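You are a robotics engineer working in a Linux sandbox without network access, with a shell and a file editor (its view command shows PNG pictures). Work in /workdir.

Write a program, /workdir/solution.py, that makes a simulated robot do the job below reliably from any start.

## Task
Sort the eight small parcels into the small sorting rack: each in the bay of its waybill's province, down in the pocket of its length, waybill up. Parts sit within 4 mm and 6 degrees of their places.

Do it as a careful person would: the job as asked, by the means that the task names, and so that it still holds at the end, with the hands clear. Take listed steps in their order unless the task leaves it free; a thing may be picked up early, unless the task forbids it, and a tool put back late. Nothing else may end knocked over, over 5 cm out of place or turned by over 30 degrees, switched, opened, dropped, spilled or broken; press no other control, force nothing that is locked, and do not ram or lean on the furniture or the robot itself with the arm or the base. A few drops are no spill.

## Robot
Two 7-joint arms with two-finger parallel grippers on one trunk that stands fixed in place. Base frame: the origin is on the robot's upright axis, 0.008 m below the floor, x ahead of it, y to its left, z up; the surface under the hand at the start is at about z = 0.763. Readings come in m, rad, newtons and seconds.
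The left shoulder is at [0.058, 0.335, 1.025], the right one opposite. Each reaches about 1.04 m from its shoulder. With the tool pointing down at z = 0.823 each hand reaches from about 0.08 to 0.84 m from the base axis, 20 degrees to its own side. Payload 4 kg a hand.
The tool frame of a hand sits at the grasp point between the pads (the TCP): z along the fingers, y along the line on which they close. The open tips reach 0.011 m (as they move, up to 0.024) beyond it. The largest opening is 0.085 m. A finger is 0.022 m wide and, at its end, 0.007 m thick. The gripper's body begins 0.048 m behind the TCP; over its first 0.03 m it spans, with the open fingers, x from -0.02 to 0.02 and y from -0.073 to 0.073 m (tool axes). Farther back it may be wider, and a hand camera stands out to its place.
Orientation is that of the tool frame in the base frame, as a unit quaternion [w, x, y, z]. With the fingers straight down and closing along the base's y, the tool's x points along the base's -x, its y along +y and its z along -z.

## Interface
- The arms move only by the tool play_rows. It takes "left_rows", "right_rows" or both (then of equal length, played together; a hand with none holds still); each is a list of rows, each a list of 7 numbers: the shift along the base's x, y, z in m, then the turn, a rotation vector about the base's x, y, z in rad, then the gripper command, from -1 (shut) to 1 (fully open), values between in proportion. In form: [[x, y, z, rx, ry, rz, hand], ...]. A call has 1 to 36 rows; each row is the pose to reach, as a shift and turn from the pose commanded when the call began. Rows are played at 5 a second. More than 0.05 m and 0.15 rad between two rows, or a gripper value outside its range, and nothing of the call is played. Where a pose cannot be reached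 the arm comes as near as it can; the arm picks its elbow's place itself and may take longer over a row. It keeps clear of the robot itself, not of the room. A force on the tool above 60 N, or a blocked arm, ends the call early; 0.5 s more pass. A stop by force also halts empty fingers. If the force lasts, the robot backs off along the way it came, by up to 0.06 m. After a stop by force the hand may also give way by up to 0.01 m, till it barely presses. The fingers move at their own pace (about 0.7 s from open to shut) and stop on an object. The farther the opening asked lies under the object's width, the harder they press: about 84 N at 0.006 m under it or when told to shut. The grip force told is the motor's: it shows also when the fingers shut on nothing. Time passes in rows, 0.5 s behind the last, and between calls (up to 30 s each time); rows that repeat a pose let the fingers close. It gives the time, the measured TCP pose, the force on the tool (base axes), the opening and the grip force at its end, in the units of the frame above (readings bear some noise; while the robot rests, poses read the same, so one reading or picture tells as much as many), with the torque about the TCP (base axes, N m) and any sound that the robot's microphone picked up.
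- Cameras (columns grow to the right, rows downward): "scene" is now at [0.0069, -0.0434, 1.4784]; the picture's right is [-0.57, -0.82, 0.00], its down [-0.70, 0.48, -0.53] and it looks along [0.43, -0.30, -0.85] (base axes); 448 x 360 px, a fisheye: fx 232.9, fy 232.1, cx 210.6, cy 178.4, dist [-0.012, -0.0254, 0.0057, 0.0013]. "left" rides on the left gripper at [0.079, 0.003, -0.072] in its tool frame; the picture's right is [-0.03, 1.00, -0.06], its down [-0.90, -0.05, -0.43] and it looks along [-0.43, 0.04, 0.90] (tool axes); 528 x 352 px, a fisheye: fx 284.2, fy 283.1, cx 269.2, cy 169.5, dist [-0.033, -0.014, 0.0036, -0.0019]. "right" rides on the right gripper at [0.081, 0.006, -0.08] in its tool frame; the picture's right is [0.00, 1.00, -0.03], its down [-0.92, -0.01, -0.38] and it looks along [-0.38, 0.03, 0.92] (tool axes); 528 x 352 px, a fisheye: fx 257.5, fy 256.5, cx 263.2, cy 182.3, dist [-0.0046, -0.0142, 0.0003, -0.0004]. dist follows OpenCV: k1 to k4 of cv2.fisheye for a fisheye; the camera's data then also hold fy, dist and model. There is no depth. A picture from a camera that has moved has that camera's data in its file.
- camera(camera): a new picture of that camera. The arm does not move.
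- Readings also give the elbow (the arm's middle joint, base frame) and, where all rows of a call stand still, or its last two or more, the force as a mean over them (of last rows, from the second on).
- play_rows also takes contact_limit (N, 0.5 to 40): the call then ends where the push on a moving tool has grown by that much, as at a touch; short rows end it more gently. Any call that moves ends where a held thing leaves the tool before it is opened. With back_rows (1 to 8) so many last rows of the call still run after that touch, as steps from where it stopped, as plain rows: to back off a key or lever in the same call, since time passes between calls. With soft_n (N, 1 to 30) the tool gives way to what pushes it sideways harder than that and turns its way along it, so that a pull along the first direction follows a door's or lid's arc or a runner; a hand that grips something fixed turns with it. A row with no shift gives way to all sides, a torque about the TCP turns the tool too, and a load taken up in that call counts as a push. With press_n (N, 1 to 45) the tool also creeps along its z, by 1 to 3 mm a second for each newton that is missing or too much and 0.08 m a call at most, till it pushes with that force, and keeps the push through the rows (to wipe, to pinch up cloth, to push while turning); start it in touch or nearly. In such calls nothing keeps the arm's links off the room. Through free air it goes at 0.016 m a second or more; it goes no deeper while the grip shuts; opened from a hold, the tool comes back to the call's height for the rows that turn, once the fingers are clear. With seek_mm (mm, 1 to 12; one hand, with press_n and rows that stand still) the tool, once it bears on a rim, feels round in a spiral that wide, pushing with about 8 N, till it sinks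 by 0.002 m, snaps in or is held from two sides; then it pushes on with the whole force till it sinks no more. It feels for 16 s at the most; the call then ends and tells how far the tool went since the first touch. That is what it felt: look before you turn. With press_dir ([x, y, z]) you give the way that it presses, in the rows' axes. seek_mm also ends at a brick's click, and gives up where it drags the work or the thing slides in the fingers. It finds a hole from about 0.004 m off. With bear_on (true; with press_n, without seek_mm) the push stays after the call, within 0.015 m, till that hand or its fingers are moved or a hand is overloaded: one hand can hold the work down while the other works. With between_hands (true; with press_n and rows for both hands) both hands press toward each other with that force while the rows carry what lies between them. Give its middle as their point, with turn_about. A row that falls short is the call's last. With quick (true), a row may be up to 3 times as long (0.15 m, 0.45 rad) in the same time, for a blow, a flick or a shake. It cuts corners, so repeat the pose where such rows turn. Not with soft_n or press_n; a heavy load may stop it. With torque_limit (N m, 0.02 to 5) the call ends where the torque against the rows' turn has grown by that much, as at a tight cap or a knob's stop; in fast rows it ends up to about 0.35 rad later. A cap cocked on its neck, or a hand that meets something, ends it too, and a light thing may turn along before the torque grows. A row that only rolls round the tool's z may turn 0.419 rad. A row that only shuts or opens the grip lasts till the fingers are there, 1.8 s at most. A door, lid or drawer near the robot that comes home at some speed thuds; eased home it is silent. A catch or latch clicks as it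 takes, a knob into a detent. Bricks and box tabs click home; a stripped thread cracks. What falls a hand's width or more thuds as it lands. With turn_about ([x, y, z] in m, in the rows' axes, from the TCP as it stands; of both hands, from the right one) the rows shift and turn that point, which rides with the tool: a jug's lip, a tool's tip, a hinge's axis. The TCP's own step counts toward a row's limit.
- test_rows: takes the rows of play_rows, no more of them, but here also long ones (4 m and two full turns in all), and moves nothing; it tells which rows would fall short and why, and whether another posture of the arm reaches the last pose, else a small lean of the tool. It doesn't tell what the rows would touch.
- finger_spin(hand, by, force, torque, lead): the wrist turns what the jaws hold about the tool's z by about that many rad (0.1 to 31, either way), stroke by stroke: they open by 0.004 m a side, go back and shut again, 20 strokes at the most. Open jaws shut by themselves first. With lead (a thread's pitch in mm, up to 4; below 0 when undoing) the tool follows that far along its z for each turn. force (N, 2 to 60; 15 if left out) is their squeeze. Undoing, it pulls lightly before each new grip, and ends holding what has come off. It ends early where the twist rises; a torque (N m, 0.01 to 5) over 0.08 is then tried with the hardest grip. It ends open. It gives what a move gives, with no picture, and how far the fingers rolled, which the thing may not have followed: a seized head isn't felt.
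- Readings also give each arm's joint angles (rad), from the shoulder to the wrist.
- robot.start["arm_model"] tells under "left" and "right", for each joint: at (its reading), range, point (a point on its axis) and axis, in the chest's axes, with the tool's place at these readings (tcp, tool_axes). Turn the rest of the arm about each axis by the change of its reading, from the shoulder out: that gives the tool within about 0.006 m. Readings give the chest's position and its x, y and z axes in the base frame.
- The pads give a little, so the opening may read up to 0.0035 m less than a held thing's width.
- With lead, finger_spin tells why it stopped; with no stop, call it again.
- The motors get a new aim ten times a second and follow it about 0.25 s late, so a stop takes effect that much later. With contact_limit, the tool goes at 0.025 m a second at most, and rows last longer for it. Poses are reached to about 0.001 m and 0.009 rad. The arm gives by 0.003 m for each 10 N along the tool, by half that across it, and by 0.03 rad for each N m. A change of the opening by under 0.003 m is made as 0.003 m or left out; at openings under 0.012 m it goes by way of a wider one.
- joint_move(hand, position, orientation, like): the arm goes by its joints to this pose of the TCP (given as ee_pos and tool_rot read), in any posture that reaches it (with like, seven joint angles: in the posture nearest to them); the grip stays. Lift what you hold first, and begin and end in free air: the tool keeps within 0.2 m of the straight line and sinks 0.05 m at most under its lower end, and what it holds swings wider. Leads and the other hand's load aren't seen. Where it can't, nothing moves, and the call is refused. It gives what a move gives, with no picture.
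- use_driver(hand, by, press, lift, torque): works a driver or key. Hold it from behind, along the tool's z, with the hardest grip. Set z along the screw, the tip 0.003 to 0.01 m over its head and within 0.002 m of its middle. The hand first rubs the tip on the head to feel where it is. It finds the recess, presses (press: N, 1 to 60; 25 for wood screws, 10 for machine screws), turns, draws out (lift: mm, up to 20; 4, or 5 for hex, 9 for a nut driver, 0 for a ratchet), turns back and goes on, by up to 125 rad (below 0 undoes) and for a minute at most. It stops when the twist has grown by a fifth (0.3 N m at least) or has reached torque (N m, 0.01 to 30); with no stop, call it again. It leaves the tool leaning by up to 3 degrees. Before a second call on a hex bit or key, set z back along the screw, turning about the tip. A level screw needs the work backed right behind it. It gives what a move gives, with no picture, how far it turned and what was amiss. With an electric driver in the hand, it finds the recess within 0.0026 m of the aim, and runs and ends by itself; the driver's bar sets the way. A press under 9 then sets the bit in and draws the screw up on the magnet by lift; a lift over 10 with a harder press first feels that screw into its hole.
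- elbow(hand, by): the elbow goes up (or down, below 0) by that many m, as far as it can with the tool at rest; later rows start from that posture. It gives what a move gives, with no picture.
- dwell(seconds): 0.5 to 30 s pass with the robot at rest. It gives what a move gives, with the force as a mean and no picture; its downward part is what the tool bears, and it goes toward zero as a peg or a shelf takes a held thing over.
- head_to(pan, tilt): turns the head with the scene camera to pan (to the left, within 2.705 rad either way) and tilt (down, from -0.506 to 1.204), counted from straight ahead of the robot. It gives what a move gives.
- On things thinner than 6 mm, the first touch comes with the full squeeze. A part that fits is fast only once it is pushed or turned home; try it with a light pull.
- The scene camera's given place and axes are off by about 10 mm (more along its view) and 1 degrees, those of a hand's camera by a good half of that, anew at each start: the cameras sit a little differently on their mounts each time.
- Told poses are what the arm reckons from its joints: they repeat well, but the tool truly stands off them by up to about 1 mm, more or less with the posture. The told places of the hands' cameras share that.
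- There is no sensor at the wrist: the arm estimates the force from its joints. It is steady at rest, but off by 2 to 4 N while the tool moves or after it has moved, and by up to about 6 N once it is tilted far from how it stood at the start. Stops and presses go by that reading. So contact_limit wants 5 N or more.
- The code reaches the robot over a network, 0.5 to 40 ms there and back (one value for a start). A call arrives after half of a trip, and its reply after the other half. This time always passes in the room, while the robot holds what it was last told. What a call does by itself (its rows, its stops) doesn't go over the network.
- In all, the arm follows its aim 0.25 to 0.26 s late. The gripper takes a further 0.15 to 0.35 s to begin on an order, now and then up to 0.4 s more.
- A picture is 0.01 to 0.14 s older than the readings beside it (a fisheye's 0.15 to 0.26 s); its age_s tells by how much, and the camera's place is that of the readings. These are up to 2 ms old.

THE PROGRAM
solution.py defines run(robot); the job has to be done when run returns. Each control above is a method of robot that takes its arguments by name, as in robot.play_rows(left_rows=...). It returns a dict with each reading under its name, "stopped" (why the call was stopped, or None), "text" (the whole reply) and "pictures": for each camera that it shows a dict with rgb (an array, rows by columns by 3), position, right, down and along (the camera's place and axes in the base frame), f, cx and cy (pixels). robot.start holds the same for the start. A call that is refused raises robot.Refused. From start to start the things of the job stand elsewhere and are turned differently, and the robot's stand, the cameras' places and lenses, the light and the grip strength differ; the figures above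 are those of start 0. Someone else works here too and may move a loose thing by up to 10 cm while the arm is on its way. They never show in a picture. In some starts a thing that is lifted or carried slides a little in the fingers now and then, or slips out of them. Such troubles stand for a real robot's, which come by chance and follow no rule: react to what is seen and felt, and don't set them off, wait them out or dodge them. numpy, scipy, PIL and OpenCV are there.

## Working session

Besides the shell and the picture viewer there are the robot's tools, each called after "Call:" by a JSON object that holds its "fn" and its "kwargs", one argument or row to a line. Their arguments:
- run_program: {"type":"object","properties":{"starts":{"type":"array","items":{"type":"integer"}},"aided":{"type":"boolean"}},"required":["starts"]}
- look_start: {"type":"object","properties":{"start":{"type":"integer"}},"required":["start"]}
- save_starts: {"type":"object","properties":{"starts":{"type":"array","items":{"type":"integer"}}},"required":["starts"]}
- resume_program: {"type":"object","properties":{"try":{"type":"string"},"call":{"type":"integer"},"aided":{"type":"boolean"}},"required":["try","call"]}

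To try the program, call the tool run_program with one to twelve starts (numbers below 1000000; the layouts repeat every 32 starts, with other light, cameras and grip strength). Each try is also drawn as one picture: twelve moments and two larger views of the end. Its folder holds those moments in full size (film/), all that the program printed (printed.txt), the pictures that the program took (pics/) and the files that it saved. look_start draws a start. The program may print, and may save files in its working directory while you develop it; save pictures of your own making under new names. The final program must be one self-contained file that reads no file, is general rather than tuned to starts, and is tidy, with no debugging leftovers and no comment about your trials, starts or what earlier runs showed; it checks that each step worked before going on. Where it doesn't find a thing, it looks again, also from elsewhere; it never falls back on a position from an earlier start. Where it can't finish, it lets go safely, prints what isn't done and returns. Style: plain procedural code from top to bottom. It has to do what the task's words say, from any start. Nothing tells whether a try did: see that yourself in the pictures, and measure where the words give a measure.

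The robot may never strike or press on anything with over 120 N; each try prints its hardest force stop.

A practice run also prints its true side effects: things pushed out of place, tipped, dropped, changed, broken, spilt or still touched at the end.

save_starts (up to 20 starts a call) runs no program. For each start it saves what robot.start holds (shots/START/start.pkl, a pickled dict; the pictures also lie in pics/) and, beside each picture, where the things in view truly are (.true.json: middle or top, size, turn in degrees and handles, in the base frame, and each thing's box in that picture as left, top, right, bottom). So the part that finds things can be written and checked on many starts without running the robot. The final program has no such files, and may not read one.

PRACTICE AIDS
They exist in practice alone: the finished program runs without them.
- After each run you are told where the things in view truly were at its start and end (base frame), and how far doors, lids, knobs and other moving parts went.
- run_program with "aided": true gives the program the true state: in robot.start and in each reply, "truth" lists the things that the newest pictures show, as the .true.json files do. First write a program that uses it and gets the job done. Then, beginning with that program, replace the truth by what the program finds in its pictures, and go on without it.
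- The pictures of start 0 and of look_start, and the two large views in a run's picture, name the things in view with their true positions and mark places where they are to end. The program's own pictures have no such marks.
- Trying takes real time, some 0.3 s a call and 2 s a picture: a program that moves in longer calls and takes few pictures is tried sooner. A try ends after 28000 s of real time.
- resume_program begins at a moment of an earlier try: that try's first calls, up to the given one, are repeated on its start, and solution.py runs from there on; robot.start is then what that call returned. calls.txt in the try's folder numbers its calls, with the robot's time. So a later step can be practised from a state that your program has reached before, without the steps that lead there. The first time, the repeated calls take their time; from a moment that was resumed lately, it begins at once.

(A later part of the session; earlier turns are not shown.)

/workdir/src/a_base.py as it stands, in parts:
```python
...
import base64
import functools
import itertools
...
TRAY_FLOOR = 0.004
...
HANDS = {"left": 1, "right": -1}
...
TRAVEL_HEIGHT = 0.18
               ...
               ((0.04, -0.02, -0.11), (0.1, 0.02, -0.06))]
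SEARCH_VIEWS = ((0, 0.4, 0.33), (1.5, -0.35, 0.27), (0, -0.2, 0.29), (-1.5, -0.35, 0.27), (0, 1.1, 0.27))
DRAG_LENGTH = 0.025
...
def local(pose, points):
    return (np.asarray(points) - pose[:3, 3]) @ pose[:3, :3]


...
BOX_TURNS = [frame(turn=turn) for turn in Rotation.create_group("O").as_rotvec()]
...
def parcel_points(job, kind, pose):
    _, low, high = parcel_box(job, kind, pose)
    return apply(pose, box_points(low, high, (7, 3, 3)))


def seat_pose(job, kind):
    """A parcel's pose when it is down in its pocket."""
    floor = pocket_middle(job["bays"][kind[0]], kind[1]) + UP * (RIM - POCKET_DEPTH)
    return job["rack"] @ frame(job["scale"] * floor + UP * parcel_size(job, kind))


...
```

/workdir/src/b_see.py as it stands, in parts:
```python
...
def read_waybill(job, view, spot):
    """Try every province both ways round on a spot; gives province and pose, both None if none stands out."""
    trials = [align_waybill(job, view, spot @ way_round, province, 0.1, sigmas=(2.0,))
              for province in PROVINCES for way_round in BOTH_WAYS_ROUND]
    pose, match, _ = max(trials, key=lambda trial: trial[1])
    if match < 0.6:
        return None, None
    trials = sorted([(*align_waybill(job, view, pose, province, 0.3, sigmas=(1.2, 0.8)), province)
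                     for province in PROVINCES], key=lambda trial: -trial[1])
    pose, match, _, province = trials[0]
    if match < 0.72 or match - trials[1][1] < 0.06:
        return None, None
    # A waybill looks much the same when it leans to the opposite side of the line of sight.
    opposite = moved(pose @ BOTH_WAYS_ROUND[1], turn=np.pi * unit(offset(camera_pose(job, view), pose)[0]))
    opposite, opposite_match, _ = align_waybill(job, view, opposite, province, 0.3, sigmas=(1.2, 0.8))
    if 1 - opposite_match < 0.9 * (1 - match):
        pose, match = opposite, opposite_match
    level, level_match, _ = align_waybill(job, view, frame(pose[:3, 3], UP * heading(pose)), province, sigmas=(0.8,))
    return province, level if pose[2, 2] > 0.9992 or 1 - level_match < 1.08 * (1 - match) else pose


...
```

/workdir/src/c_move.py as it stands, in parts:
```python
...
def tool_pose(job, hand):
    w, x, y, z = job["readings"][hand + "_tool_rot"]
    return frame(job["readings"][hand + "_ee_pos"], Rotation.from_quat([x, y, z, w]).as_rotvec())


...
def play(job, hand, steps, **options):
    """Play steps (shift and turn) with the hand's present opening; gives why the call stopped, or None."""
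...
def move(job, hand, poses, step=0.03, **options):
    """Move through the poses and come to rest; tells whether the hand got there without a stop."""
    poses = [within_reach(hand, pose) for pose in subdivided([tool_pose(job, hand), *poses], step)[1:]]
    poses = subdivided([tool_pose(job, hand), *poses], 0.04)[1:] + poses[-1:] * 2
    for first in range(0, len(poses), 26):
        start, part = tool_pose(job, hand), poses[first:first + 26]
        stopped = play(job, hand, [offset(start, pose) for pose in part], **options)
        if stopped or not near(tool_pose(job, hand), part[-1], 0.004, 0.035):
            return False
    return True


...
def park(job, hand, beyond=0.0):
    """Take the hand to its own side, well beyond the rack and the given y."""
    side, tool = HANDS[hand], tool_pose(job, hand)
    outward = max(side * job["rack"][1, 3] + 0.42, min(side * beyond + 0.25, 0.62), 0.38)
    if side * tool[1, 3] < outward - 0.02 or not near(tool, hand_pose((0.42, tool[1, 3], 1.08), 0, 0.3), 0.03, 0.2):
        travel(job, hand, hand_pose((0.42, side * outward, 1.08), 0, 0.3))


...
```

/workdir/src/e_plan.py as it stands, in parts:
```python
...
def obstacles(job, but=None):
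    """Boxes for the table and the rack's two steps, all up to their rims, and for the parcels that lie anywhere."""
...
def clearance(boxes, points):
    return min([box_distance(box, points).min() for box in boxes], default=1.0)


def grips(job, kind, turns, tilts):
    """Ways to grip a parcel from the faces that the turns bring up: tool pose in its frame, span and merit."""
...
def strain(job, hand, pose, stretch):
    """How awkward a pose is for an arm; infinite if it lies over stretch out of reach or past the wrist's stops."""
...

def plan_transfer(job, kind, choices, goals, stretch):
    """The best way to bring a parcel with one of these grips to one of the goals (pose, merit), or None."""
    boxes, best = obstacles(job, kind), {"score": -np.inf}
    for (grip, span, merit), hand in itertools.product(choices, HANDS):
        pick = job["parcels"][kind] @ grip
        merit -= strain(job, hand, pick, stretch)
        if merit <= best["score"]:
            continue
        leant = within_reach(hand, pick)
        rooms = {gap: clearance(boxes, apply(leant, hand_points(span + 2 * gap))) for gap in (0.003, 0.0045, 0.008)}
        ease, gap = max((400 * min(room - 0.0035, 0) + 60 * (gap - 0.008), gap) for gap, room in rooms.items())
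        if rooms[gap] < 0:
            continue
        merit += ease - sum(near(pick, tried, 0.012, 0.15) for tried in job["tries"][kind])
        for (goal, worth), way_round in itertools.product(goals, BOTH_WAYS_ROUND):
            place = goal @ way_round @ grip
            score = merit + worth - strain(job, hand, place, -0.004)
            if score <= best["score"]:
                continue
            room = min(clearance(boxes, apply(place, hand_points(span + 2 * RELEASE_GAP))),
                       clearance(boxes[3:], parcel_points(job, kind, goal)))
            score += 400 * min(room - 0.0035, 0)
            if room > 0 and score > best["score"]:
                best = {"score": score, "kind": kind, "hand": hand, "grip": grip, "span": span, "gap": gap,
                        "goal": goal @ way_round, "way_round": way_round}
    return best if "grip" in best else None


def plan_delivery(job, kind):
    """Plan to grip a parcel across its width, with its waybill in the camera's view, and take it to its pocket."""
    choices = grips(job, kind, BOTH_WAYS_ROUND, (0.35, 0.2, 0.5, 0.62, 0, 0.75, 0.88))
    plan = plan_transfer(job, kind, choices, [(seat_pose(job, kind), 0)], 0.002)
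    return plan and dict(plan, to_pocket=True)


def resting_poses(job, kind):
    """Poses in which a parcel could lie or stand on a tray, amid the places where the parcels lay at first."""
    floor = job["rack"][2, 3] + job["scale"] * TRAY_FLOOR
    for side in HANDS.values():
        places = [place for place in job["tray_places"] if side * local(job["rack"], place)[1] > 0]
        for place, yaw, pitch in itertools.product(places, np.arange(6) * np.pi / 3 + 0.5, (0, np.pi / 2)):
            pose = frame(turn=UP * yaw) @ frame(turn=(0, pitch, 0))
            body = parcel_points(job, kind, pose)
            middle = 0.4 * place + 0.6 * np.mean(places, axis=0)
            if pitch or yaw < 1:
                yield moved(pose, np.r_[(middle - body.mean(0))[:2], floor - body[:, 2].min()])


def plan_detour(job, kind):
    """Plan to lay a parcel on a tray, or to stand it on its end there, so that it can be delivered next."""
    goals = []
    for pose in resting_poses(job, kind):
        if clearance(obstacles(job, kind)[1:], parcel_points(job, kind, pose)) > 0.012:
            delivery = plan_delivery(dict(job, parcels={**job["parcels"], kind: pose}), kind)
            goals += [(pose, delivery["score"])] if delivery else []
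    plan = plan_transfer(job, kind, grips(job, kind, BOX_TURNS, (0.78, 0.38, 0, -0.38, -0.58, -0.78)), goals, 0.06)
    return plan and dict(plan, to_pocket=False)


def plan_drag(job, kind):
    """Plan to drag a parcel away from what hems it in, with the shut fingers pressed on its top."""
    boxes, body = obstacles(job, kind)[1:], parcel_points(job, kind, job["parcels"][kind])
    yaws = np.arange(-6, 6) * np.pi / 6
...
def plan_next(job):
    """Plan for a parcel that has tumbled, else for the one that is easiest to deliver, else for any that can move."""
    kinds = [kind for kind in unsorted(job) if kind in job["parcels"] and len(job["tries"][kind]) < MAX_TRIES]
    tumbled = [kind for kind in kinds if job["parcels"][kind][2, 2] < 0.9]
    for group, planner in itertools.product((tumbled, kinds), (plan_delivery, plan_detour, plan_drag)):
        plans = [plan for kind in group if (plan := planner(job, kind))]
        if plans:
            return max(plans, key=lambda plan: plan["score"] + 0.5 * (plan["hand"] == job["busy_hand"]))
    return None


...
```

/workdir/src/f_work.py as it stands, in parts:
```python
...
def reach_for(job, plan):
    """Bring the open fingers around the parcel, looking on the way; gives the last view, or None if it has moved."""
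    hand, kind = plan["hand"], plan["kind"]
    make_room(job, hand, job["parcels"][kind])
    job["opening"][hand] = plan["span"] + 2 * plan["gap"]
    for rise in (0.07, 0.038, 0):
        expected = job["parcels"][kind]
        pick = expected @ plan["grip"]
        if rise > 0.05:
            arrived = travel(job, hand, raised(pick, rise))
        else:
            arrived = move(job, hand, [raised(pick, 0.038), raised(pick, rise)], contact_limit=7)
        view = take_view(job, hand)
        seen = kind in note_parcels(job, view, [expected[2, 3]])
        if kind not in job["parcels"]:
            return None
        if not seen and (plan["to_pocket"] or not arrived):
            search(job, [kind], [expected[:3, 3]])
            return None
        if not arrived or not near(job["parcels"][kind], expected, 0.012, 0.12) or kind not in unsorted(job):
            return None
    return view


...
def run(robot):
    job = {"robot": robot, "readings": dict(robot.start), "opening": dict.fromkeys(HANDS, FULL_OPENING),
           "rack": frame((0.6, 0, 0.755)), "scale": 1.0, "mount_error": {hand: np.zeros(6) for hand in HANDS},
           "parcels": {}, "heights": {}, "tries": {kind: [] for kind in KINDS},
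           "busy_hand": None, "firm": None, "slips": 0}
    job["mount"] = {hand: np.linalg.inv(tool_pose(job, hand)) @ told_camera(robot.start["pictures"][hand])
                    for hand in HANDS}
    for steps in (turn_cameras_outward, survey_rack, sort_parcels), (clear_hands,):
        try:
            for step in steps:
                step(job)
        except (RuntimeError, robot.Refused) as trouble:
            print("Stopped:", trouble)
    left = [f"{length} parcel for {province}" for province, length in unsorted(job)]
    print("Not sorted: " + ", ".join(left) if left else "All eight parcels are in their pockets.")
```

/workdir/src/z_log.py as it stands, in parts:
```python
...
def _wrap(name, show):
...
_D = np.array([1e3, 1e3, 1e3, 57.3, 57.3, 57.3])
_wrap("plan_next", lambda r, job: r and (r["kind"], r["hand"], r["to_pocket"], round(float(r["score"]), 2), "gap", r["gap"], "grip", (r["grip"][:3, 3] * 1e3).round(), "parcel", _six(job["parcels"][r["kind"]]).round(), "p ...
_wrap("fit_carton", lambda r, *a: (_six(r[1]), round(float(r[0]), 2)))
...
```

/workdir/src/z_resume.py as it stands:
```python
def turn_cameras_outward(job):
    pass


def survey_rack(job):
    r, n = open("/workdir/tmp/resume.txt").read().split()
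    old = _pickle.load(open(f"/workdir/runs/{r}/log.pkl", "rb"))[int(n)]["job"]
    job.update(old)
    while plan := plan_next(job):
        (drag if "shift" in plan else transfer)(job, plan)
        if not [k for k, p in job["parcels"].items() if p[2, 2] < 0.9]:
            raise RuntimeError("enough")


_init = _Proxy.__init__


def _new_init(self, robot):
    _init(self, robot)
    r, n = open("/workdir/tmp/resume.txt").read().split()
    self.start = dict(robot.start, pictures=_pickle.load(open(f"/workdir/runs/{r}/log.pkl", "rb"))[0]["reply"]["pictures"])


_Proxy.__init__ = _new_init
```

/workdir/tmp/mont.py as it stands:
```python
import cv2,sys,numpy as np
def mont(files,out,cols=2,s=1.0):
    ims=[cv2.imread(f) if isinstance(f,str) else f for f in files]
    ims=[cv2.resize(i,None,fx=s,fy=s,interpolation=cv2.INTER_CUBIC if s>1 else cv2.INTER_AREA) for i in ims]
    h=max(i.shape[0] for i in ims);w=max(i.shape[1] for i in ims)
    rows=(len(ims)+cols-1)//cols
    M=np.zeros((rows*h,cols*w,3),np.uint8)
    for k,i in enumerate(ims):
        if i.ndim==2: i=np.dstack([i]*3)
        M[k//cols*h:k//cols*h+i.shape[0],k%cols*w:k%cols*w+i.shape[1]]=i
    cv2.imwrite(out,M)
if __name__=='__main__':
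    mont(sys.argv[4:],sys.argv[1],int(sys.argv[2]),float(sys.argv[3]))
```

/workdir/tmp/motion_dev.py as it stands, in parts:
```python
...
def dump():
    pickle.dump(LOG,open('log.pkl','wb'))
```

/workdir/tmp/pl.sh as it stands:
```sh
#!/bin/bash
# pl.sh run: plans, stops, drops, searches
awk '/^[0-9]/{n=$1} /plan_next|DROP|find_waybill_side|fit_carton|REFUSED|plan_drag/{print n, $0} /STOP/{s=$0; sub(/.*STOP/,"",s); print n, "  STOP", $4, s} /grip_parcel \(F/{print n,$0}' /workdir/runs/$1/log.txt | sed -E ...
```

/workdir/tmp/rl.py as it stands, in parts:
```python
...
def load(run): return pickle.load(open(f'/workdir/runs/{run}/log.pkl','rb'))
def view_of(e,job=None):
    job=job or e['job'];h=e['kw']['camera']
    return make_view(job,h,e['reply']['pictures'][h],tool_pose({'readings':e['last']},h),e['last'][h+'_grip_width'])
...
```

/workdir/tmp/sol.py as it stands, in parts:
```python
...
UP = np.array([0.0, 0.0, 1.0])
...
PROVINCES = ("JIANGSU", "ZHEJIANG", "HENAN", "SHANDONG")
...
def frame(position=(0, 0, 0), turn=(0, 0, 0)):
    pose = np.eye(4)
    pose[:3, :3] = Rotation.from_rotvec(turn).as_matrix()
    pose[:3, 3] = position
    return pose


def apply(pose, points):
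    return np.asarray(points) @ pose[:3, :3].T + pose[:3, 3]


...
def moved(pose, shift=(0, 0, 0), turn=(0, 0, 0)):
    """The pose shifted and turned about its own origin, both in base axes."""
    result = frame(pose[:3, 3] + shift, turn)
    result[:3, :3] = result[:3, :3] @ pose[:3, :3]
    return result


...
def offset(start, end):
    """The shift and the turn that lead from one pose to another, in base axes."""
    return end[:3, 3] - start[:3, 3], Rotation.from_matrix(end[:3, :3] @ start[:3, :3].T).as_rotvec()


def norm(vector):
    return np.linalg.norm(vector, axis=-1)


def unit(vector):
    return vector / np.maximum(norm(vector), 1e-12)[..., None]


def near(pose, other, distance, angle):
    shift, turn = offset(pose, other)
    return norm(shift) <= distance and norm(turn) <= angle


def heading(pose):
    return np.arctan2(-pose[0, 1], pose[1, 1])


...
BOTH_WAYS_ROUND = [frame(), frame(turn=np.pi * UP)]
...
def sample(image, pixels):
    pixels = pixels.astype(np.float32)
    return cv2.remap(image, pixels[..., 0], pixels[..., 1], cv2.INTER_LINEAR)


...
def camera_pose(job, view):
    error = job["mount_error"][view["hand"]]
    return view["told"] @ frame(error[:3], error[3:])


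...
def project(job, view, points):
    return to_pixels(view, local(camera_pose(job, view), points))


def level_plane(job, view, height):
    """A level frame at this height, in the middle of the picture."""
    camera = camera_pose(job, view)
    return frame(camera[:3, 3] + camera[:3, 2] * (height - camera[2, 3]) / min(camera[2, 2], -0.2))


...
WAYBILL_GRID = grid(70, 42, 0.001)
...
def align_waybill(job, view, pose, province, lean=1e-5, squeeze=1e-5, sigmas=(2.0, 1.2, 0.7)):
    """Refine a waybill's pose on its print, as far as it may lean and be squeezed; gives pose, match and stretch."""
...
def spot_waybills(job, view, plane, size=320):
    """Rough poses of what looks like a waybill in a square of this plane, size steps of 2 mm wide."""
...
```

```bash
cd /workdir/tmp && grep -E "^[0-9]+ [0-9.]+ r move" ../runs/030_start22/log.txt | sed -E 's/ r move<[^ ]*(park|look_at|drag|reach_for|carry|let_go|lower)[^ ]*/ \1/; s/F \[[^]]*\] g [0-9.]+ [0-9.]+//; s/  +/ /g; s/\[ /[/g' | awk '{$2=""; print}' | awk 'NR<42 || (NR%9==0 && NR<150)' | cut -c1-120; python3 - <<'E'
import pickle
L=pickle.load(open('/workdir/runs/027_start100/log.pkl','rb'))
m=L[0]['reply']['arm_model']
print(m['right'])
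E
```

```text
1  drag [420.1 -380.5 1080. ] [-0.4 17.4 0.1] [-1.3 -0.1 -1. 1.9 -0.2 1.1 0.4]
9  drag [551.4 -92.2 1033.8] [0.4 22.8 0.1] [-0. 0.5 -0.9 1.5 0.8 1.1 -1.1]
11  drag [589.4 -31.1 962.5] [85.5 -20.2 -0.3] [0.5 1.1 -0.9 0.5 1. 2. 0.7]
13  drag [653.6 -100.4 993.1] [0.3 -7.2 1.4] [0.2 1.1 -0.9 0.3 0.7 1.9 -0.5]
15  drag [622.5 -190.2 962.1] [-86.2 -19.7 -0. ] [-0.4 0.9 -1. 1.2 0.4 1.3 -1.9]
17  drag [453.4 -94.7 938.5] [0.4 63. -0.3] [0.6 0.7 -0.7 2.4 1.9 1.4 -2.8]
18  drag [454.9 -95. 918.7] [0.3 63. -0.3] [0.6 0.7 -0.7 2.4 1.9 1.5 -2.9]
20  drag [620.8 -129.1 870.9] [29.8 -0.3 -0.1] [-0.1 1. -1. 1.1 0.8 1.4 -0.3]
21  drag [620.6 -129.2 840.9] [29.8 -0.3 -0.1] [-0.1 1.1 -1. 1.2 0.9 1.3 -0.3]
23  drag [642.1 -141.9 881.6] [29.9 -0.1 0.1] [-0.1 1. -1. 1. 0.8 1.4 -0.2]
24  drag [571.2 -110.7 1034.2] [0.2 23. -0. ] [-0.1 0.5 -1. 1.5 0.8 1.1 -1. ]
26  drag [610.6 -48.6 961.7] [85.6 -20.1 0.1] [0.5 1.1 -0.9 0.4 1. 2. 0.8]
28  drag [667.6 -118.7 995.1] [-0. -5.2 1.9] [0.2 1.1 -0.9 0.4 0.7 1.9 -0.5]
30  drag [642.8 -207.1 961.4] [-85.8 -20.3 -0.2] [-0.4 0.9 -1. 1.1 0.4 1.4 -1.9]
32  drag [473.8 -113.1 938.5] [-0.3 63.1 0.3] [0.5 0.7 -0.7 2.4 2. 1.4 -2.8]
33  drag [474.8 -112.6 919.1] [-0.4 63.1 0.3] [0.5 0.7 -0.7 2.5 2. 1.5 -2.9]
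35  drag [630.4 -133.4 871.2] [30.5 -0.1 0.1] [-0.1 1.1 -1. 1.1 0.9 1.4 -0.3]
36  drag [630.4 -132.5 840.6] [30. -0.1 0.1] [-0.1 1.1 -1. 1.1 0.9 1.3 -0.3]
38  drag [651.9 -145.6 881.6] [30. 0.2 -0.1] [-0.1 1.1 -1. 1. 0.8 1.4 -0.2]
39  drag [580.7 -113.6 1034.4] [-0.1 23. 0.1] [-0.1 0.6 -1. 1.5 0.8 1.1 -1. ]
41  drag [618.5 -52.3 961.5] [85.8 -20.4 -0.1] [0.5 1.2 -0.9 0.4 1.1 2. 0.8]
43  drag [673.6 -123.9 996.2] [0.2 -4.1 2.2] [0.2 1.1 -1. 0.4 0.8 1.9 -0.5]
45  drag [652.6 -211.1 961.7] [-86.3 -20.5 0.1] [-0.4 1. -1. 1. 0.4 1.4 -1.9]
47  drag [483.5 -116.8 938.5] [0.5 63.2 -0.6] [0.4 0.7 -0.7 2.4 2. 1.4 -2.8]
48  drag [483.5 -115.4 918. ] [-0.3 63.1 0.3] [0.4 0.7 -0.7 2.5 2.1 1.5 -2.8]
50  drag [634.8 -133. 873.5] [29.9 0. 0.1] [-0.1 1.1 -1. 1.1 0.9 1.4 -0.3]
51  drag [635.2 -132.7 843.6] [29.9 0. 0.1] [-0.1 1.1 -1. 1.1 0.9 1.3 -0.3]
53  drag [657.3 -145.6 881.4] [29.9 0.1 0.1] [-0.1 1.1 -1. 1. 0.8 1.4 -0.2]
54  drag [585.4 -113.2 1034.3] [0. 22.8 -0.2] [-0.1 0.6 -1. 1.5 0.8 1.1 -1. ]
56  drag [622.6 -52.8 961.9] [86.2 -19.9 -0.3] [0.5 1.2 -0.9 0.4 1.1 2. 0.8]
58  drag [676.1 -123.7 996.6] [-0.4 -3.9 2.5] [0.2 1.1 -1. 0.4 0.8 1.9 -0.5]
60  drag [657.3 -211.3 962.1] [-85.7 -19.8 0. ] [-0.3 1. -1. 1. 0.5 1.4 -1.9]
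62  drag [488.1 -116.6 938.4] [0.3 62.7 -0.3] [0.4 0.7 -0.8 2.4 2. 1.4 -2.7]
63  drag [488.9 -115.2 918.1] [-0.1 63.2 -0.1] [0.4 0.8 -0.7 2.4 2.1 1.5 -2.8]
65  drag [638.2 -134.5 871.5] [29.8 0.1 -0. ] [-0.1 1.1 -1. 1.1 0.9 1.4 -0.3]
66  drag [638.9 -133.7 840.7] [29.8 0.1 -0. ] [-0.1 1.1 -1. 1.1 0.9 1.3 -0.3]
68  drag [660.6 -146.2 882.3] [30. -0.1 0.3] [-0. 1.1 -1. 1. 0.8 1.4 -0.2]
69  drag [589. -115.5 1033.8] [0. 23. -0.] [-0.1 0.6 -1. 1.5 0.8 1.1 -1. ]
71  drag [626.2 -54.4 962.2] [85.6 -19.9 -0.5] [0.5 1.2 -0.9 0.3 1.1 2. 0.8]
73  drag [678. -124.9 996.6] [0.2 -3.2 2.4] [0.1 1.1 -1. 0.4 0.8 1.9 -0.5]
75  drag [661.2 -212.1 962.3] [-85.7 -19.9 0.3] [-0.3 1. -1. 1. 0.5 1.4 -1.9]
82  drag [643. -135.9 870.5] [30. -0.1 0. ] [0.6 0.9 0.6 1.1 2.7 -1.3 -2.6]
97  drag [646.7 -136. 841.1] [29.9 -0.1 -0.1] [0.8 1.3 1.6 1.1 1.8 -1.7 -2.3]
113  drag [677.2 -136.8 880.2] [30. 0.1 0.1] [0.7 1.3 1.5 0.9 1.9 -1.7 -2.4]
128  drag [627.6 -116.8 1034.7] [0. 23. -0.1] [1.1 1.1 1.9 1.4 1.8 -1.6 -2.7]
144  drag [655.2 -61.8 962.9] [85.8 -18.3 -4.1] [0.8 1.2 1.6 0.4 2.1 -1.9 -1.9]
160  drag [685.4 -122.7 993.3] [8.3 -1.8 2.8] [0.5 1.2 1.6 0.4 1.6 -2. -3.1]
179  carry [494.2 27.3 890.3] [-2.1 -0. 0.1] [1.2 1.4 2. 1.3 1.6 -2. -3.1]
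262  reach_for [692.1 -330.4 844.2] [23.5 20.2 -0.1] [0.6 1.2 1.5 1.5 1.6 -1.4 -1.8]
279  reach_for [683.4 -237.2 879.3] [130.5 11.5 -0.3] [0.4 1.2 1.3 0.8 1.9 -1.8 -0.5]
294  reach_for [684.8 -236.1 939.2] [23.5 11.3 -0. ] [0.7 1.1 1.6 1.2 1.8 -1.6 -2.2]
310  reach_for [534.9 -224.9 876.1] [88.8 28.6 -0.2] [0.6 1. 1.3 1.7 1.8 -1.7 -0.6]
325  reach_for [418.7 -473.9 1079.8] [-0. 17.4 0.1] [0.6 0.8 2.1 1.8 2.2 -1.7 -1.7]
{'at': [-0.08552, 0.30439, -0.69394, 1.50203, 0.1953, 1.40569, 2.5241], 'range': [[-3.05433, 3.05433], [-2.19911, 2.19911], [-3.05433, 3.05433], [0.03491, 2.53073], [-3.05433, 3.05433], [-2.04204, 2.04204], [-3.05433, 3.05433]], 'point': [[0.06, -0.33, -0.1284], [0.0595, -0.3354, 0.0], [0.1218, -0.3471, 0.2007], [0.1812, -0.3473, 0.4026], [0.3453, -0.2229, 0.3696], [0.4303, -0.1622, 0.3522], [0.4302, -0.162, 0.1848]], 'axis': [[0.0, 0.0, 1.0], [0.0854, 0.9964, 0.0], [-0.2986, 0.0256, -0.954], [-0.5424, 0.818, 0.1917], [-0.804, -0.5715, 0.1642], [-0.5794, 0.8151, 0.0002], [0.0, -0.0003, 1.0]], 'slides': [False, False, False, False, False, False, False], 'tcp': [0.4303, -0.162, 0.0427], 'tool_axes': [[-1.0, -0.0005, 0.0], [-0.0005, 1.0, 0.0003], [0.0, 0.0003, -1.0]]}
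```

```bash
cd /workdir && grep -n "" runs/030_start22/calls.txt | sed -n '399,404p' | cut -c1-140; cp solution.py tmp/keep.py; cat > solution.py <<'E'
import numpy as np
def run(robot):
    s = robot.start
    print(s["right_ee_pos"], s["right_joint angles"])
    for pos in (s["right_ee_pos"], [0.45, -0.33, 1.1]):
        try:
            r = robot.joint_move(hand="right", position=list(pos), orientation=list(s["right_tool_rot"]), like=[-1.0, 0.1, -0.9, 1.8, 0, 1.1, 0.1])
            print(r["time_s"] - s["time_s"], r["right_ee_pos"], r["right_joint angles"], r["stopped"])
            break
        except robot.Refused as e:
            print("refused", e)
E
```

```text
399:399 1166.0 s play_rows
400:400 1166.0 s camera
401:401 1171.8 s play_rows
402:402 1177.5 s play_rows
403:403 1178.8 s play_rows
404:404 1178.8 s camera
```

Call:
{"fn": "resume_program", "kwargs": {
  "try": "030_start22",
  "call": 401,
  "aided": true
}}

```text
start 22: the program ran to its end; ended at 1194 s after 1 calls; force stops 0; side effects: none; picture: runs/031_start22/film.png
truly, at the start (base frame, m): long small parcel middle [0.488, 0.358, 0.782], turned -103.0 degrees; short small parcel middle [0.684, -0.236, 0.785], turned -140.0 degrees; short small parcel middle [0.551, -0.332, 0.783], turned 87.0 degrees; long small parcel middle [0.692, -0.33, 0.78], turned 114.0 degrees; short small parcel middle [0.5, 0.473, 0.786], turned 106.0 degrees; long small parcel middle [0.535, -0.224, 0.781], turned -1.0 degrees; long small parcel middle [0.645, 0.444, 0.783], turned -75.0 degrees; short small parcel middle [0.619, 0.343, 0.784], turned 119.0 degrees; small sorting rack middle [0.56, 0.068, 0.795], turned -92.0 degrees; green post tray middle [0.551, 0.404,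 0.765], turned -102.0 degrees; grey post tray middle [0.615, -0.273, 0.765], turned -89.0 degrees
truly, at the end (base frame, m): long small parcel middle [0.648, 0.023, 0.835], turned -92.0 degrees; short small parcel middle [0.685, -0.236, 0.785], turned -140.0 degrees; short small parcel middle [0.636, -0.137, 0.784], turned 93.0 degrees; long small parcel middle [0.493, 0.029, 0.79], turned 88.0 degrees; short small parcel middle [0.476, -0.048, 0.796], turned 88.0 degrees; long small parcel middle [0.535, -0.225, 0.781], turned -1.0 degrees; long small parcel middle [0.5, 0.189, 0.793], turned -92.0 degrees; short small parcel middle [0.63, -0.052, 0.837], turned 88.0 degrees; green post tray middle [0.551, 0.404, 0.765], turned -102.0 degrees; grey post tray middle [0.616, -0.273, 0.765], turned -89.0 degrees
[0.4185, -0.4738, 1.0787] [0.653, 0.768, 2.138, 1.836, 2.199, -1.714, -1.672]
22.699999999999818 [0.4185, -0.4738, 1.0789] [-0.983, 0.002, -0.48, 1.799, -0.162, 1.077, 0.56] None
```

```bash
cd /workdir/tmp && cp keep.py ../solution.py && cat > t15.py <<'E'
from rl import *
rows=[]
for run in sys.argv[2:]:
    L=load(run)
    for e in L:
        if e['name']!='camera' or not e['reply'].get('truth') or not ('search' in e['chain'] or 'check_rack' in e['chain'] or e['chain'].startswith('transfer')): continue
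        job=e['job'];v=view_of(e);T=[t for t in e['reply']['truth'] if 'small parcel' in t['name']]
        if not T: continue
        z=job['rack'][2,3]+.046
        spots=list(job['parcels'].values())+([s for h in (z,z+.04) for s in spot_waybills(job,v,level_plane(job,v,h))] if 'search' in e['chain'] else [])
        done=[]
        for spot in spots:
            trials=[align_waybill(job,v,spot@w,p,0.1,sigmas=(2.0,)) for p in PROVINCES for w in BOTH_WAYS_ROUND]
            pose,m,_=max(trials,key=lambda t:t[1])
            if m<.6: continue
            trials=sorted([(*align_waybill(job,v,pose,p,0.3,sigmas=(1.2,.8)),p) for p in PROVINCES],key=lambda t:-t[1])
            pose,m,_,p=trials[0]
            if m<.72 or m-trials[1][1]<.06 or any(near(pose,d,.025,4) for d in done): continue
            done.append(pose)
            ray=offset(camera_pose(job,v),pose)[0]
            op,om,_=align_waybill(job,v,moved(pose@BOTH_WAYS_ROUND[1],turn=np.pi*unit(ray)),p,0.3,sigmas=(1.2,.8))
            b=max(pose,op,key=lambda q:q[2,2])
            lv,lm,_=align_waybill(job,v,frame(b[:3,3],UP*heading(b)),p,sigmas=(0.8,))
            t=min(T,key=lambda t:norm(np.array(t['centre'])-pose[:3,3]+.02*UP))
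            vis=(sample(v['clear'],project(job,v,apply(pose,job['scale']*WAYBILL_GRID)))>.99).mean()
            rows.append((run,e['n'],t.get('tilt',0),norm(np.array(t['centre'])-pose[:3,3]),norm(ray),vis,m,om,lm,np.degrees(np.arccos(pose[2,2])),np.degrees(np.arccos(op[2,2])),-unit(ray)@pose[:3,2]))
    del L
pickle.dump(rows,open(sys.argv[1],'wb'))
E
export OMP_NUM_THREADS=1; (timeout 560 python3 t15.py r1.pkl 030_start22 026_start23 & timeout 560 python3 t15.py r2.pkl 026_start24 026_start25 023_start28 023_start2; wait); ls -la r1.pkl r2.pkl
```

```text
-rw-r--r-- 1 agent agent 79412 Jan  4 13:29 r1.pkl
-rw-r--r-- 1 agent agent 69323 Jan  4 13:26 r2.pkl
```

```bash
cd /workdir/tmp && cat > t16.py <<'E'
import pickle,numpy as np
R=pickle.load(open('r1.pkl','rb'))+pickle.load(open('r2.pkl','rb'))
A=np.array([r[2:] for r in R],float);tilt,d,dist,vis,m,om,lm,lean,olean,face=A.T
ro=(1-om)/(1-m);rl=(1-lm)/np.minimum(1-m,1-om)
lv=(tilt<2)&(d<.05)
print(len(A),lv.sum())
print('level truth: ratio level/best pct',np.percentile(rl[lv],[50,90,95,98,99,100]).round(2))
f=lambda i:print(R[i][0][-2:],R[i][1],'t%d d%.0f dist%.2f vis%.2f m%.3f om%.3f lm%.3f lean%.0f %.0f face%.2f'%(tilt[i],d[i]*1e3,*A[i,2:]))
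for i in np.where(lv&(rl>1.1)&(np.where(ro<1,olean,lean)>8))[0]: f(i)
print('far from any');[f(i) for i in np.where(d>=.05)[0][:12]]
print('tilted');[f(i) for i in np.where((tilt>=2)&(d<.05))[0][:30]]
E
python3 t16.py
```

```text
979 969
level truth: ratio level/best pct [1.   1.01 1.02 1.03 1.04 1.15]
far from any
23 145 t0 d95 dist0.30 vis1.00 m0.743 om0.753 lm0.692 lean15 56 face0.79
25 355 t0 d151 dist0.17 vis0.40 m0.736 om0.774 lm0.000 lean29 80 face0.60
tilted
23 94 t30 d23 dist0.29 vis1.00 m0.922 om0.864 lm0.480 lean30 45 face0.88
23 561 t6 d26 dist0.25 vis1.00 m0.954 om0.954 lm0.947 lean7 7 face0.97
24 362 t90 d21 dist0.39 vis1.00 m0.738 om0.784 lm0.722 lean4 88 face0.75
24 380 t90 d21 dist0.39 vis1.00 m0.749 om0.789 lm0.749 lean0 91 face0.70
25 351 t90 d20 dist0.30 vis1.00 m0.874 om0.640 lm0.416 lean89 26 face0.54
25 505 t33 d22 dist0.29 vis1.00 m0.936 om0.800 lm0.727 lean33 26 face0.87
25 507 t33 d23 dist0.30 vis1.00 m0.944 om0.933 lm0.505 lean35 35 face0.97
25 540 t24 d21 dist0.24 vis1.00 m0.949 om0.836 lm0.824 lean24 24 face0.91
```

```bash
cd /workdir && cat > tmp/ed.py <<'E'
def sub(f,a,b):
    f='/workdir/src/'+f
    s=open(f).read();assert s.count(a)==1,(f,a,s.count(a));open(f,'w').write(s.replace(a,b))
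def subdef(f,name,b):
    f='/workdir/src/'+f
    s=open(f).read();i=s.index('def '+name+'(');j=s.find('\n\n\n',i);j=len(s) if j<0 else j+1
    open(f,'w').write(s[:i]+b+s[j:])
E
cd tmp && python3 - <<'E'
from ed import *
sub('a_base.py','(0, 1.1, 0.27))','(0, 0.95, 0.29))')
sub('a_base.py','SEARCH_VIEWS = ','# The hand\'s yaw and tilt, and the camera\'s distance, for a look from above and from four sides.\nSEARCH_VIEWS = ')
sub('b_see.py','''    if 1 - opposite_match < 0.9 * (1 - match):
        pose, match = opposite, opposite_match
    level, level_match, _ = align_waybill(job, view, frame(pose[:3, 3], UP * heading(pose)), province, sigmas=(0.8,))
''','''    level = max(pose, opposite, key=lambda pose: pose[2, 2])
    level, level_match, _ = align_waybill(job, view, frame(level[:3, 3], UP * heading(level)), province, sigmas=(0.8,))
    if 1 - opposite_match < 0.9 * (1 - match):
        pose, match = opposite, opposite_match
''')
sub('c_move.py','''        if stopped or not near(tool_pose(job, hand), part[-1], 0.004, 0.035):
            return False
''','''        if stopped or not near(tool_pose(job, hand), part[-1], 0.004, 0.035):
            job["fell_short"][hand] |= not stopped and not near(tool_pose(job, hand), part[-1], 0.006, 0.045)
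            return False
''')
subdef('c_move.py','make_room','''def unwind(job, hand):
    """Bring an arm that has run into its joints' stops back to its first posture, high over the table."""
    park(job, hand)
    if tool_pose(job, hand)[2, 3] > job["rack"][2, 3] + TRAVEL_HEIGHT - 0.03:
        with contextlib.suppress(job["robot"].Refused):
            job["readings"].update(job["robot"].joint_move(hand=hand, **job["home"][hand]))
    job["fell_short"][hand] = False


def make_room(job, hand, pose):
    """Get a hand ready to go to a pose, with the other one out of its way."""
    job["busy_hand"] = hand
    for other in set(HANDS) - {hand}:
        park(job, other, pose[1, 3])
    for either in HANDS:
        if job["fell_short"][either]:
            unwind(job, either)
''')
subdef('c_move.py','turn_cameras_outward','''def turn_cameras_outward(job):
    """Park both hands, each wrist turning toward the middle of its range, and note their postures."""
    readings = job["readings"]
    for hand, side in HANDS.items():
        play(job, hand, [np.r_[0, 0, 0, 0.1 * side * np.sign(readings[hand + "_joint angles"][6]) * UP]])
        park(job, hand)
        job["home"][hand] = {"position": readings[hand + "_ee_pos"], "orientation": readings[hand + "_tool_rot"],
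                             "like": readings[hand + "_joint angles"]}
''')
sub('a_base.py','import functools','import contextlib\nimport functools')
sub('f_work.py','"busy_hand": None, ','"home": {}, "fell_short": dict.fromkeys(HANDS, False), "busy_hand": None, ')
sub('e_plan.py','def plan_transfer(job, kind, choices, goals, stretch):','def plan_transfer(job, kind, choices, goals, to_pocket):')
sub('e_plan.py','strain(job, hand, pick, stretch)','strain(job, hand, pick, 0.002 if to_pocket else 0.06)')
sub('e_plan.py','"way_round": way_round}','"way_round": way_round, "to_pocket": to_pocket}')
sub('e_plan.py','''    plan = plan_transfer(job, kind, choices, [(seat_pose(job, kind), 0)], 0.002)
    return plan and dict(plan, to_pocket=True)
''','''    return plan_transfer(job, kind, choices, [(seat_pose(job, kind), 0)], True)
''')
subdef('e_plan.py','resting_poses','''def resting_poses(job, kind, attitudes):
    """Poses with these attitudes (yaw, pitch, roll) that are free on the trays, amid where the parcels lay at first."""
    floor, boxes = job["rack"][2, 3] + job["scale"] * TRAY_FLOOR, obstacles(job, kind)[1:]
    for side in HANDS.values():
        places = [place for place in job["tray_places"] if side * local(job["rack"], place)[1] > 0]
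        for place, attitude in itertools.product(places, attitudes):
            pose = frame(turn=Rotation.from_euler("ZYX", attitude).as_rotvec())
            body = parcel_points(job, kind, pose)
            middle = 0.4 * place + 0.6 * np.mean(places, axis=0)
            shift = np.r_[(middle - body.mean(0))[:2], floor - body[:, 2].min()]
            if clearance(boxes, body + shift) > 0.012:
                yield moved(pose, shift)
''')
subdef('e_plan.py','plan_detour','''def plan_detour(job, kind):
    """Plan to lay a parcel on a tray, or to stand it on its end there, so that it can be delivered next."""
    goals = []
    for pose in resting_poses(job, kind, [(0.5, 0, 0)] + [(0.5 + i * np.pi / 3, np.pi / 2, 0) for i in range(6)]):
        delivery = plan_delivery(dict(job, parcels=job["parcels"] | {kind: pose}), kind)
        goals += [(pose, delivery["score"])] if delivery else []
    return plan_transfer(job, kind, grips(job, kind, BOX_TURNS, (0.78, 0.38, 0, -0.38, -0.58, -0.78)), goals, False)


def plan_removal(job, kind):
    """Plan to lift a parcel out of a tight place and lay it on a tray, whichever side is up."""
    goals = [(pose, 0) for pose in resting_poses(job, kind, [(1.5, 0, i * np.pi / 2) for i in range(4)])]
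    return plan_transfer(job, kind, grips(job, kind, BOX_TURNS, (0.2, 0, -0.2)), goals, False)
''')
sub('e_plan.py','''    for group, planner in itertools.product((tumbled, kinds), (plan_delivery, plan_detour, plan_drag)):
''','''    for group, planner in ((tumbled, plan_delivery), (tumbled, plan_detour), (kinds, plan_delivery),
                           (kinds, plan_detour), (kinds, plan_removal), (kinds, plan_drag)):
''')
s=open('../src/z_log.py').read().replace('_wrap("plan_next", lambda r, job: r and (','_wrap("plan_next", lambda r, job: r and "grip" in r and (');open('../src/z_log.py','w').write(s)
s=open('../src/z_resume.py').read().replace('''def turn_cameras_outward(job):
    pass
''','''def turn_cameras_outward(job):
    job["home"] = {"right": dict(position=[0.42, -0.42, 1.08], orientation=[0, 0.989, 0, 0.149], like=[-1.0, 0.1, -0.9, 1.8, 0, 1.1, 0.1]),
                   "left": dict(position=[0.42, 0.42, 1.08], orientation=[0, 0.989, 0, 0.149], like=[-1.0, 0.1, -0.9, 1.8, 0, 1.1, 0.1])}
''');open('../src/z_resume.py','w').write(s)
E
cd ..; tmp/show.sh 026_start24 340 360 | grep -v PIC | cut -c1-150; echo "026_start24 357" > tmp/resume.txt; tmp/build.sh log resume
```

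```text
 measure_held [-0.1 -0.3 0.3 -179.6 28.6 -0.6]
 fit_rack (0.85, 41, ([-1.5, -0.1, -0.1, 0.1]))
341 672.4 r set_opening<let_go [667.4 -40.4 849.4] [8. 28.4 -0.2] F [-0.7, -0.1, -0.4] g 0.058 0.1 
342 674.2 r move<let_go [666.8 -40.3 899.7] [8. 28.4 -0.2] F [0.5, -0.6, 0.0] g 0.058 0.0 
 note_parcels [ZHEs, ZHEl, JIAs]
 plan_next None
344 680.2 r move<travel<look_at<check_rack [539.8 -66.1 1057.5] [-0.3 23.1 0.2] F [-0.5, -0.5, -0.2] g 0.058 0.0 
 fit_rack (0.94, 116, ([1.6, 0.1, -0. , 0.1]))
 note_parcels [ZHEs, ZHEl, SHAs, HENl, HENs, SHAl, JIAs]
346 684.9 r move<travel<park<make_room<look_at<search_around [419.8 -509.5 1080.4] [0.3 17.1 -0.2] F [0.3, 0.6, -0.6] g 0.058 0.0 
347 687.2 l move<travel<look_at<search_around [523.9 233.6 991.3] [0.1 22.8 -0. ] F [-0.7, 1.5, 1.1] g 0.0853 0.1 
 note_parcels [ZHEl, HENl, HENs, SHAl, JIAs]
349 694.8 l move<travel<look_at<search_around [585.6 301.8 988.9] [86. -11.4 0.2] F [0.2, 1.5, 0.4] g 0.0853 0.1 
 note_parcels [HENl]
351 702.9 l move<travel<look_at<search_around [631.7 233.6 991.4] [-0. -8.7 -0.3] F [-0.4, 1.1, 0.7] g 0.0853 0.0 
 note_parcels [HENl, HENs, SHAl, JIAs]
353 710.7 l move<travel<look_at<search_around [576.7 174.3 987.9] [-85.8 -11.5 0.1] F [-0.6, 0.8, 1.3] g 0.0853 0.0 
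 note_parcels []
355 718.8 l move<travel<look_at<search_around [454.5 222.8 942.7] [-16.1 45. 0.3] F [-0.3, 2.6, 2.2] g 0.0853 0.1 
 note_parcels [ZHEs, ZHEl, SHAs, HENl, HENs, SHAl, JIAs]
 fit_carton (([630.2, 82.8, 775.2, -176.9, -1.7, 113.7]), np.float64(0.4784927780789728))
 locate_tumbled [630.1 75.1 757.6 -176.9 -1.7 -156.3]
 plan_next None
357 731.1 l move<travel<look_at<check_rack [548.3 -94.5 1059.2] [-0. 22.5 0.1] F [-0.7, 2.8, 1.2] g 0.0853 0.0 
 fit_rack (0.94, 115, ([0.6, 0.1, -0. , 0.1]))
 note_parcels [ZHEs, ZHEl, SHAs, HENl, HENs, SHAl, JIAs]
359 735.0 l move<travel<look_at<search_around [524.6 234.1 992.2] [-0. 23.1 0. ] F [-0.3, 1.5, 1.4] g 0.0853 0.0 
 note_parcels [ZHEl, HENl, HENs, SHAl, JIAs]
```

Call:
{"fn": "resume_program", "kwargs": {
  "try": "026_start24",
  "call": 357,
  "aided": true
}}

```text
start 24: the program ran to its end; ended at 1297 s after 234 calls; force stops 0; side effects: none; picture: runs/032_start24/film.png
truly, at the start (base frame, m): long small parcel middle [0.558, -0.425, 0.775], turned -36.0 degrees; short small parcel middle [0.516, 0.272, 0.778], turned -131.0 degrees; short small parcel middle [0.672, -0.415, 0.776], turned -35.0 degrees; long small parcel middle [0.665, 0.293, 0.773], turned 61.0 degrees; short small parcel middle [0.674, 0.194, 0.779], turned 150.0 degrees; long small parcel middle [0.536, 0.163, 0.774], turned 111.0 degrees; long small parcel middle [0.696, -0.505, 0.776], turned 151.0 degrees; short small parcel middle [0.524, -0.534, 0.777], turned 91.0 degrees; small sorting rack middle [0.603, -0.09, 0.787], turned -82.0 degrees; green post tray middle [0.614, 0.235, 0.759], turned 102.0 degrees; grey post tray middle [0.617, -0.468, 0.759], turned 99.0 degrees
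truly, at the end (base frame, m): long small parcel middle [0.693, -0.117, 0.827], turned -82.0 degrees; short small parcel middle [0.521, -0.061, 0.787], turned -82.0 degrees; short small parcel middle [0.668, -0.041, 0.828], turned 98.0 degrees; long small parcel middle [0.547, -0.138, 0.782], turned 98.0 degrees; short small parcel middle [0.542, -0.214, 0.788], turned 98.0 degrees; long small parcel middle [0.673, 0.037, 0.826], turned 98.0 degrees; long small parcel middle [0.524, 0.015, 0.785], turned 98.0 degrees; short small parcel middle [0.689, -0.193, 0.829], turned 98.0 degrees; grey post tray middle [0.617, -0.469, 0.759], turned 99.0 degrees; green post tray middle [0.614, 0.252, 0.759], turned 99.0 degrees
Stopped: enough
All eight parcels are in their pockets.
```

```bash
cd /workdir/tmp && ./pl.sh 032_start24; grep -c unwind ../runs/032_start24/log.txt
```

```text
 plan_drag JIAl right -2.96 [630 83 828 90 0 0] [0 25 0]
 False
17 fit_carton [630.1 93 777.8 -177.5 -0.4 -90.3] 0.44
17 find_waybill_side [628.7 111.7 776.6 -177.6 0 89.3]
17 plan_drag JIAl right -0.0 [630 92 825 30 0 0] [0 25 0]
17 False
36 fit_carton [631.3 118 781.5 -175 3.4 87.1] 0.41
36 find_waybill_side [629.7 135.9 778.2 -175.6 -0.1 90 ]
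36 JIAl right False -2.86 grip [54 11 -19] parcel [630 136 778 -176 0 90] pick [4 68 0] place [-1 -22 0]
213 fit_carton [607.5 -442.2 809 -86.6 85.5 179.3] 0.48
213 fit_carton [443.7 117.5 847.1 -94.4 2.2 19.1] 0.08
213 find_waybill_side [606.5 -419.3 811.8 -62.1 -89.6 -29.3]
213 JIAl right -0.86 grip [0 0 3] parcel [606 -419 812 -62 -90 -29] pick [89 -47 0] place [8 43 0]
3
```

```bash
cd /workdir/tmp && grep -B4 -A1 unwind ../runs/032_start24/log.txt | grep -v "note_p" | cut -c1-230; cat > oor.py <<'E'
from rl import *
import re
for run in sys.argv[1:]:
    L=load(run)
    for e in L[1:]:
        for m in re.findall(r'.*out of reach.*|.*keeps clear.*|.*blocked.*',e['reply'].get('text','')): print(run,e['n'],e['chain'][:50],re.sub(r'.*arm can: ','',m)[:130])
E
python3 oor.py 032_start24 027_start100 027_start101 027_start103 027_start104 027_start30
```

```text
    plan_next False
1 739.8 l move<travel<park<make_room<drag<survey_rack [ 419.8  380.2 1080.3] [-0.1 17.4  0.1] F [0.5, 0.8, 0.8] g 0.0853 0.1 [-1.3  0.7 -2.1  1.9 -2.3 -1.4  2.4] 
2 744.4 r move<travel<drag<survey_rack [583.4 -53.7 966. ] [69.1  4.1  0.1] F [-0.9, 0.0, -0.5] g 0.0 46.8 [ 3.1 -1.1  1.7  1.1  1.1  1.6  0.1] 
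3 748.7 r move<travel<park<make_room<look_at<search<drag<survey_rack [ 420.3 -510.  1080.2] [ 0.2 17.2 -0.3] F [0.3, 1.0, 0.1] g 0.0 46.7 [ 1.5 -0.8  1.1  1.8  0.9  1.5 -0.4] 
4 755.9 r unwind<make_room<look_at<search<drag<survey_rack [ 419.9 -420.1 1080.3] [ 0.1 17.2  0.2] F [-1.7, 0.3, 0.1] g 0.0 47.1 [-1.  -0.  -0.6  1.8 -0.2  1.1  0.4] 
5 759.2 l move<travel<look_at<search<drag<survey_rack [ 576.4   78.4 1027.8] [ 0.3 22.6 -0.3] F [-1.2, 1.7, 0.9] g 0.0853 0.0 [-0.1  0.7 -1.3  1.4 -2.1 -1.3  1.9] 
--
12 785.8 l move<travel<look_at<search<drag<survey_rack [646.4  57.3 977.2] [-36.   -4.6   0.5] F [0.4, 1.7, 0.9] g 0.0853 0.1 [ 0.3  1.3 -1.8  0.4 -1.5 -2.   3.1] 
13 PIC left look_at<search<drag<survey_rack 706 18
14 793.6 l move<travel<park<unwind<make_room<look_at<search<drag<survey_rack [ 420.3  380.1 1079.9] [-0.  17.2  0.1] F [-0.4, 2.0, 1.1] g 0.0853 0.0 [-1.2  0.9 -2.2  1.9 -2.2 -1.7  2.2] 
15 804.1 l unwind<make_room<look_at<search<drag<survey_rack [ 420.2  419.9 1079.9] [-0.2 17.2 -0.1] F [-0.3, 1.4, 2.3] g 0.0853 0.1 [-1.2 -0.1 -0.8  1.8 -0.2  1.1  0.4] 
16 807.6 l move<travel<look_at<search<drag<survey_rack [485.8  78.3 931.8] [ 0.  54.3 -0. ] F [-0.6, 3.3, 1.8] g 0.0853 0.0 [-1.5 -0.7 -2.1  2.3 -0.7 -0.2 -0.2] 
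032_start24 2 move<travel<drag<survey_rack row 18 (row 18: joint 1 at its end (1 is at the shoulder); short by 0.031 m and 0.087 rad)
032_start24 12 move<travel<look_at<search<drag<survey_rack row 9 (row 9: joint 6, 7 at its end (1 is at the shoulder); short by 0.005 m and 0.087 rad)
027_start101 100 move<travel<look_at<search_around<reach_for<transf row 24 (row 24: joint 4 at its end (1 is at the shoulder); short by 0.01 m and 0.105 rad)
027_start103 241 move<travel<look_at<search_around<sort_parcels row 23 (row 23: joint 4 at its end (1 is at the shoulder); short by 0.003 m and 0.035 rad)
027_start104 117 move<travel<look_at<search_around<reach_for<transf row 18 (row 18: joint 4 at its end (1 is at the shoulder); short by 0.007 m and 0.07 rad)
027_start104 199 move<travel<look_at<search_around<sort_parcels row 19 (row 19: joint 4 at its end (1 is at the shoulder); short by 0.003 m and 0.035 rad)
```

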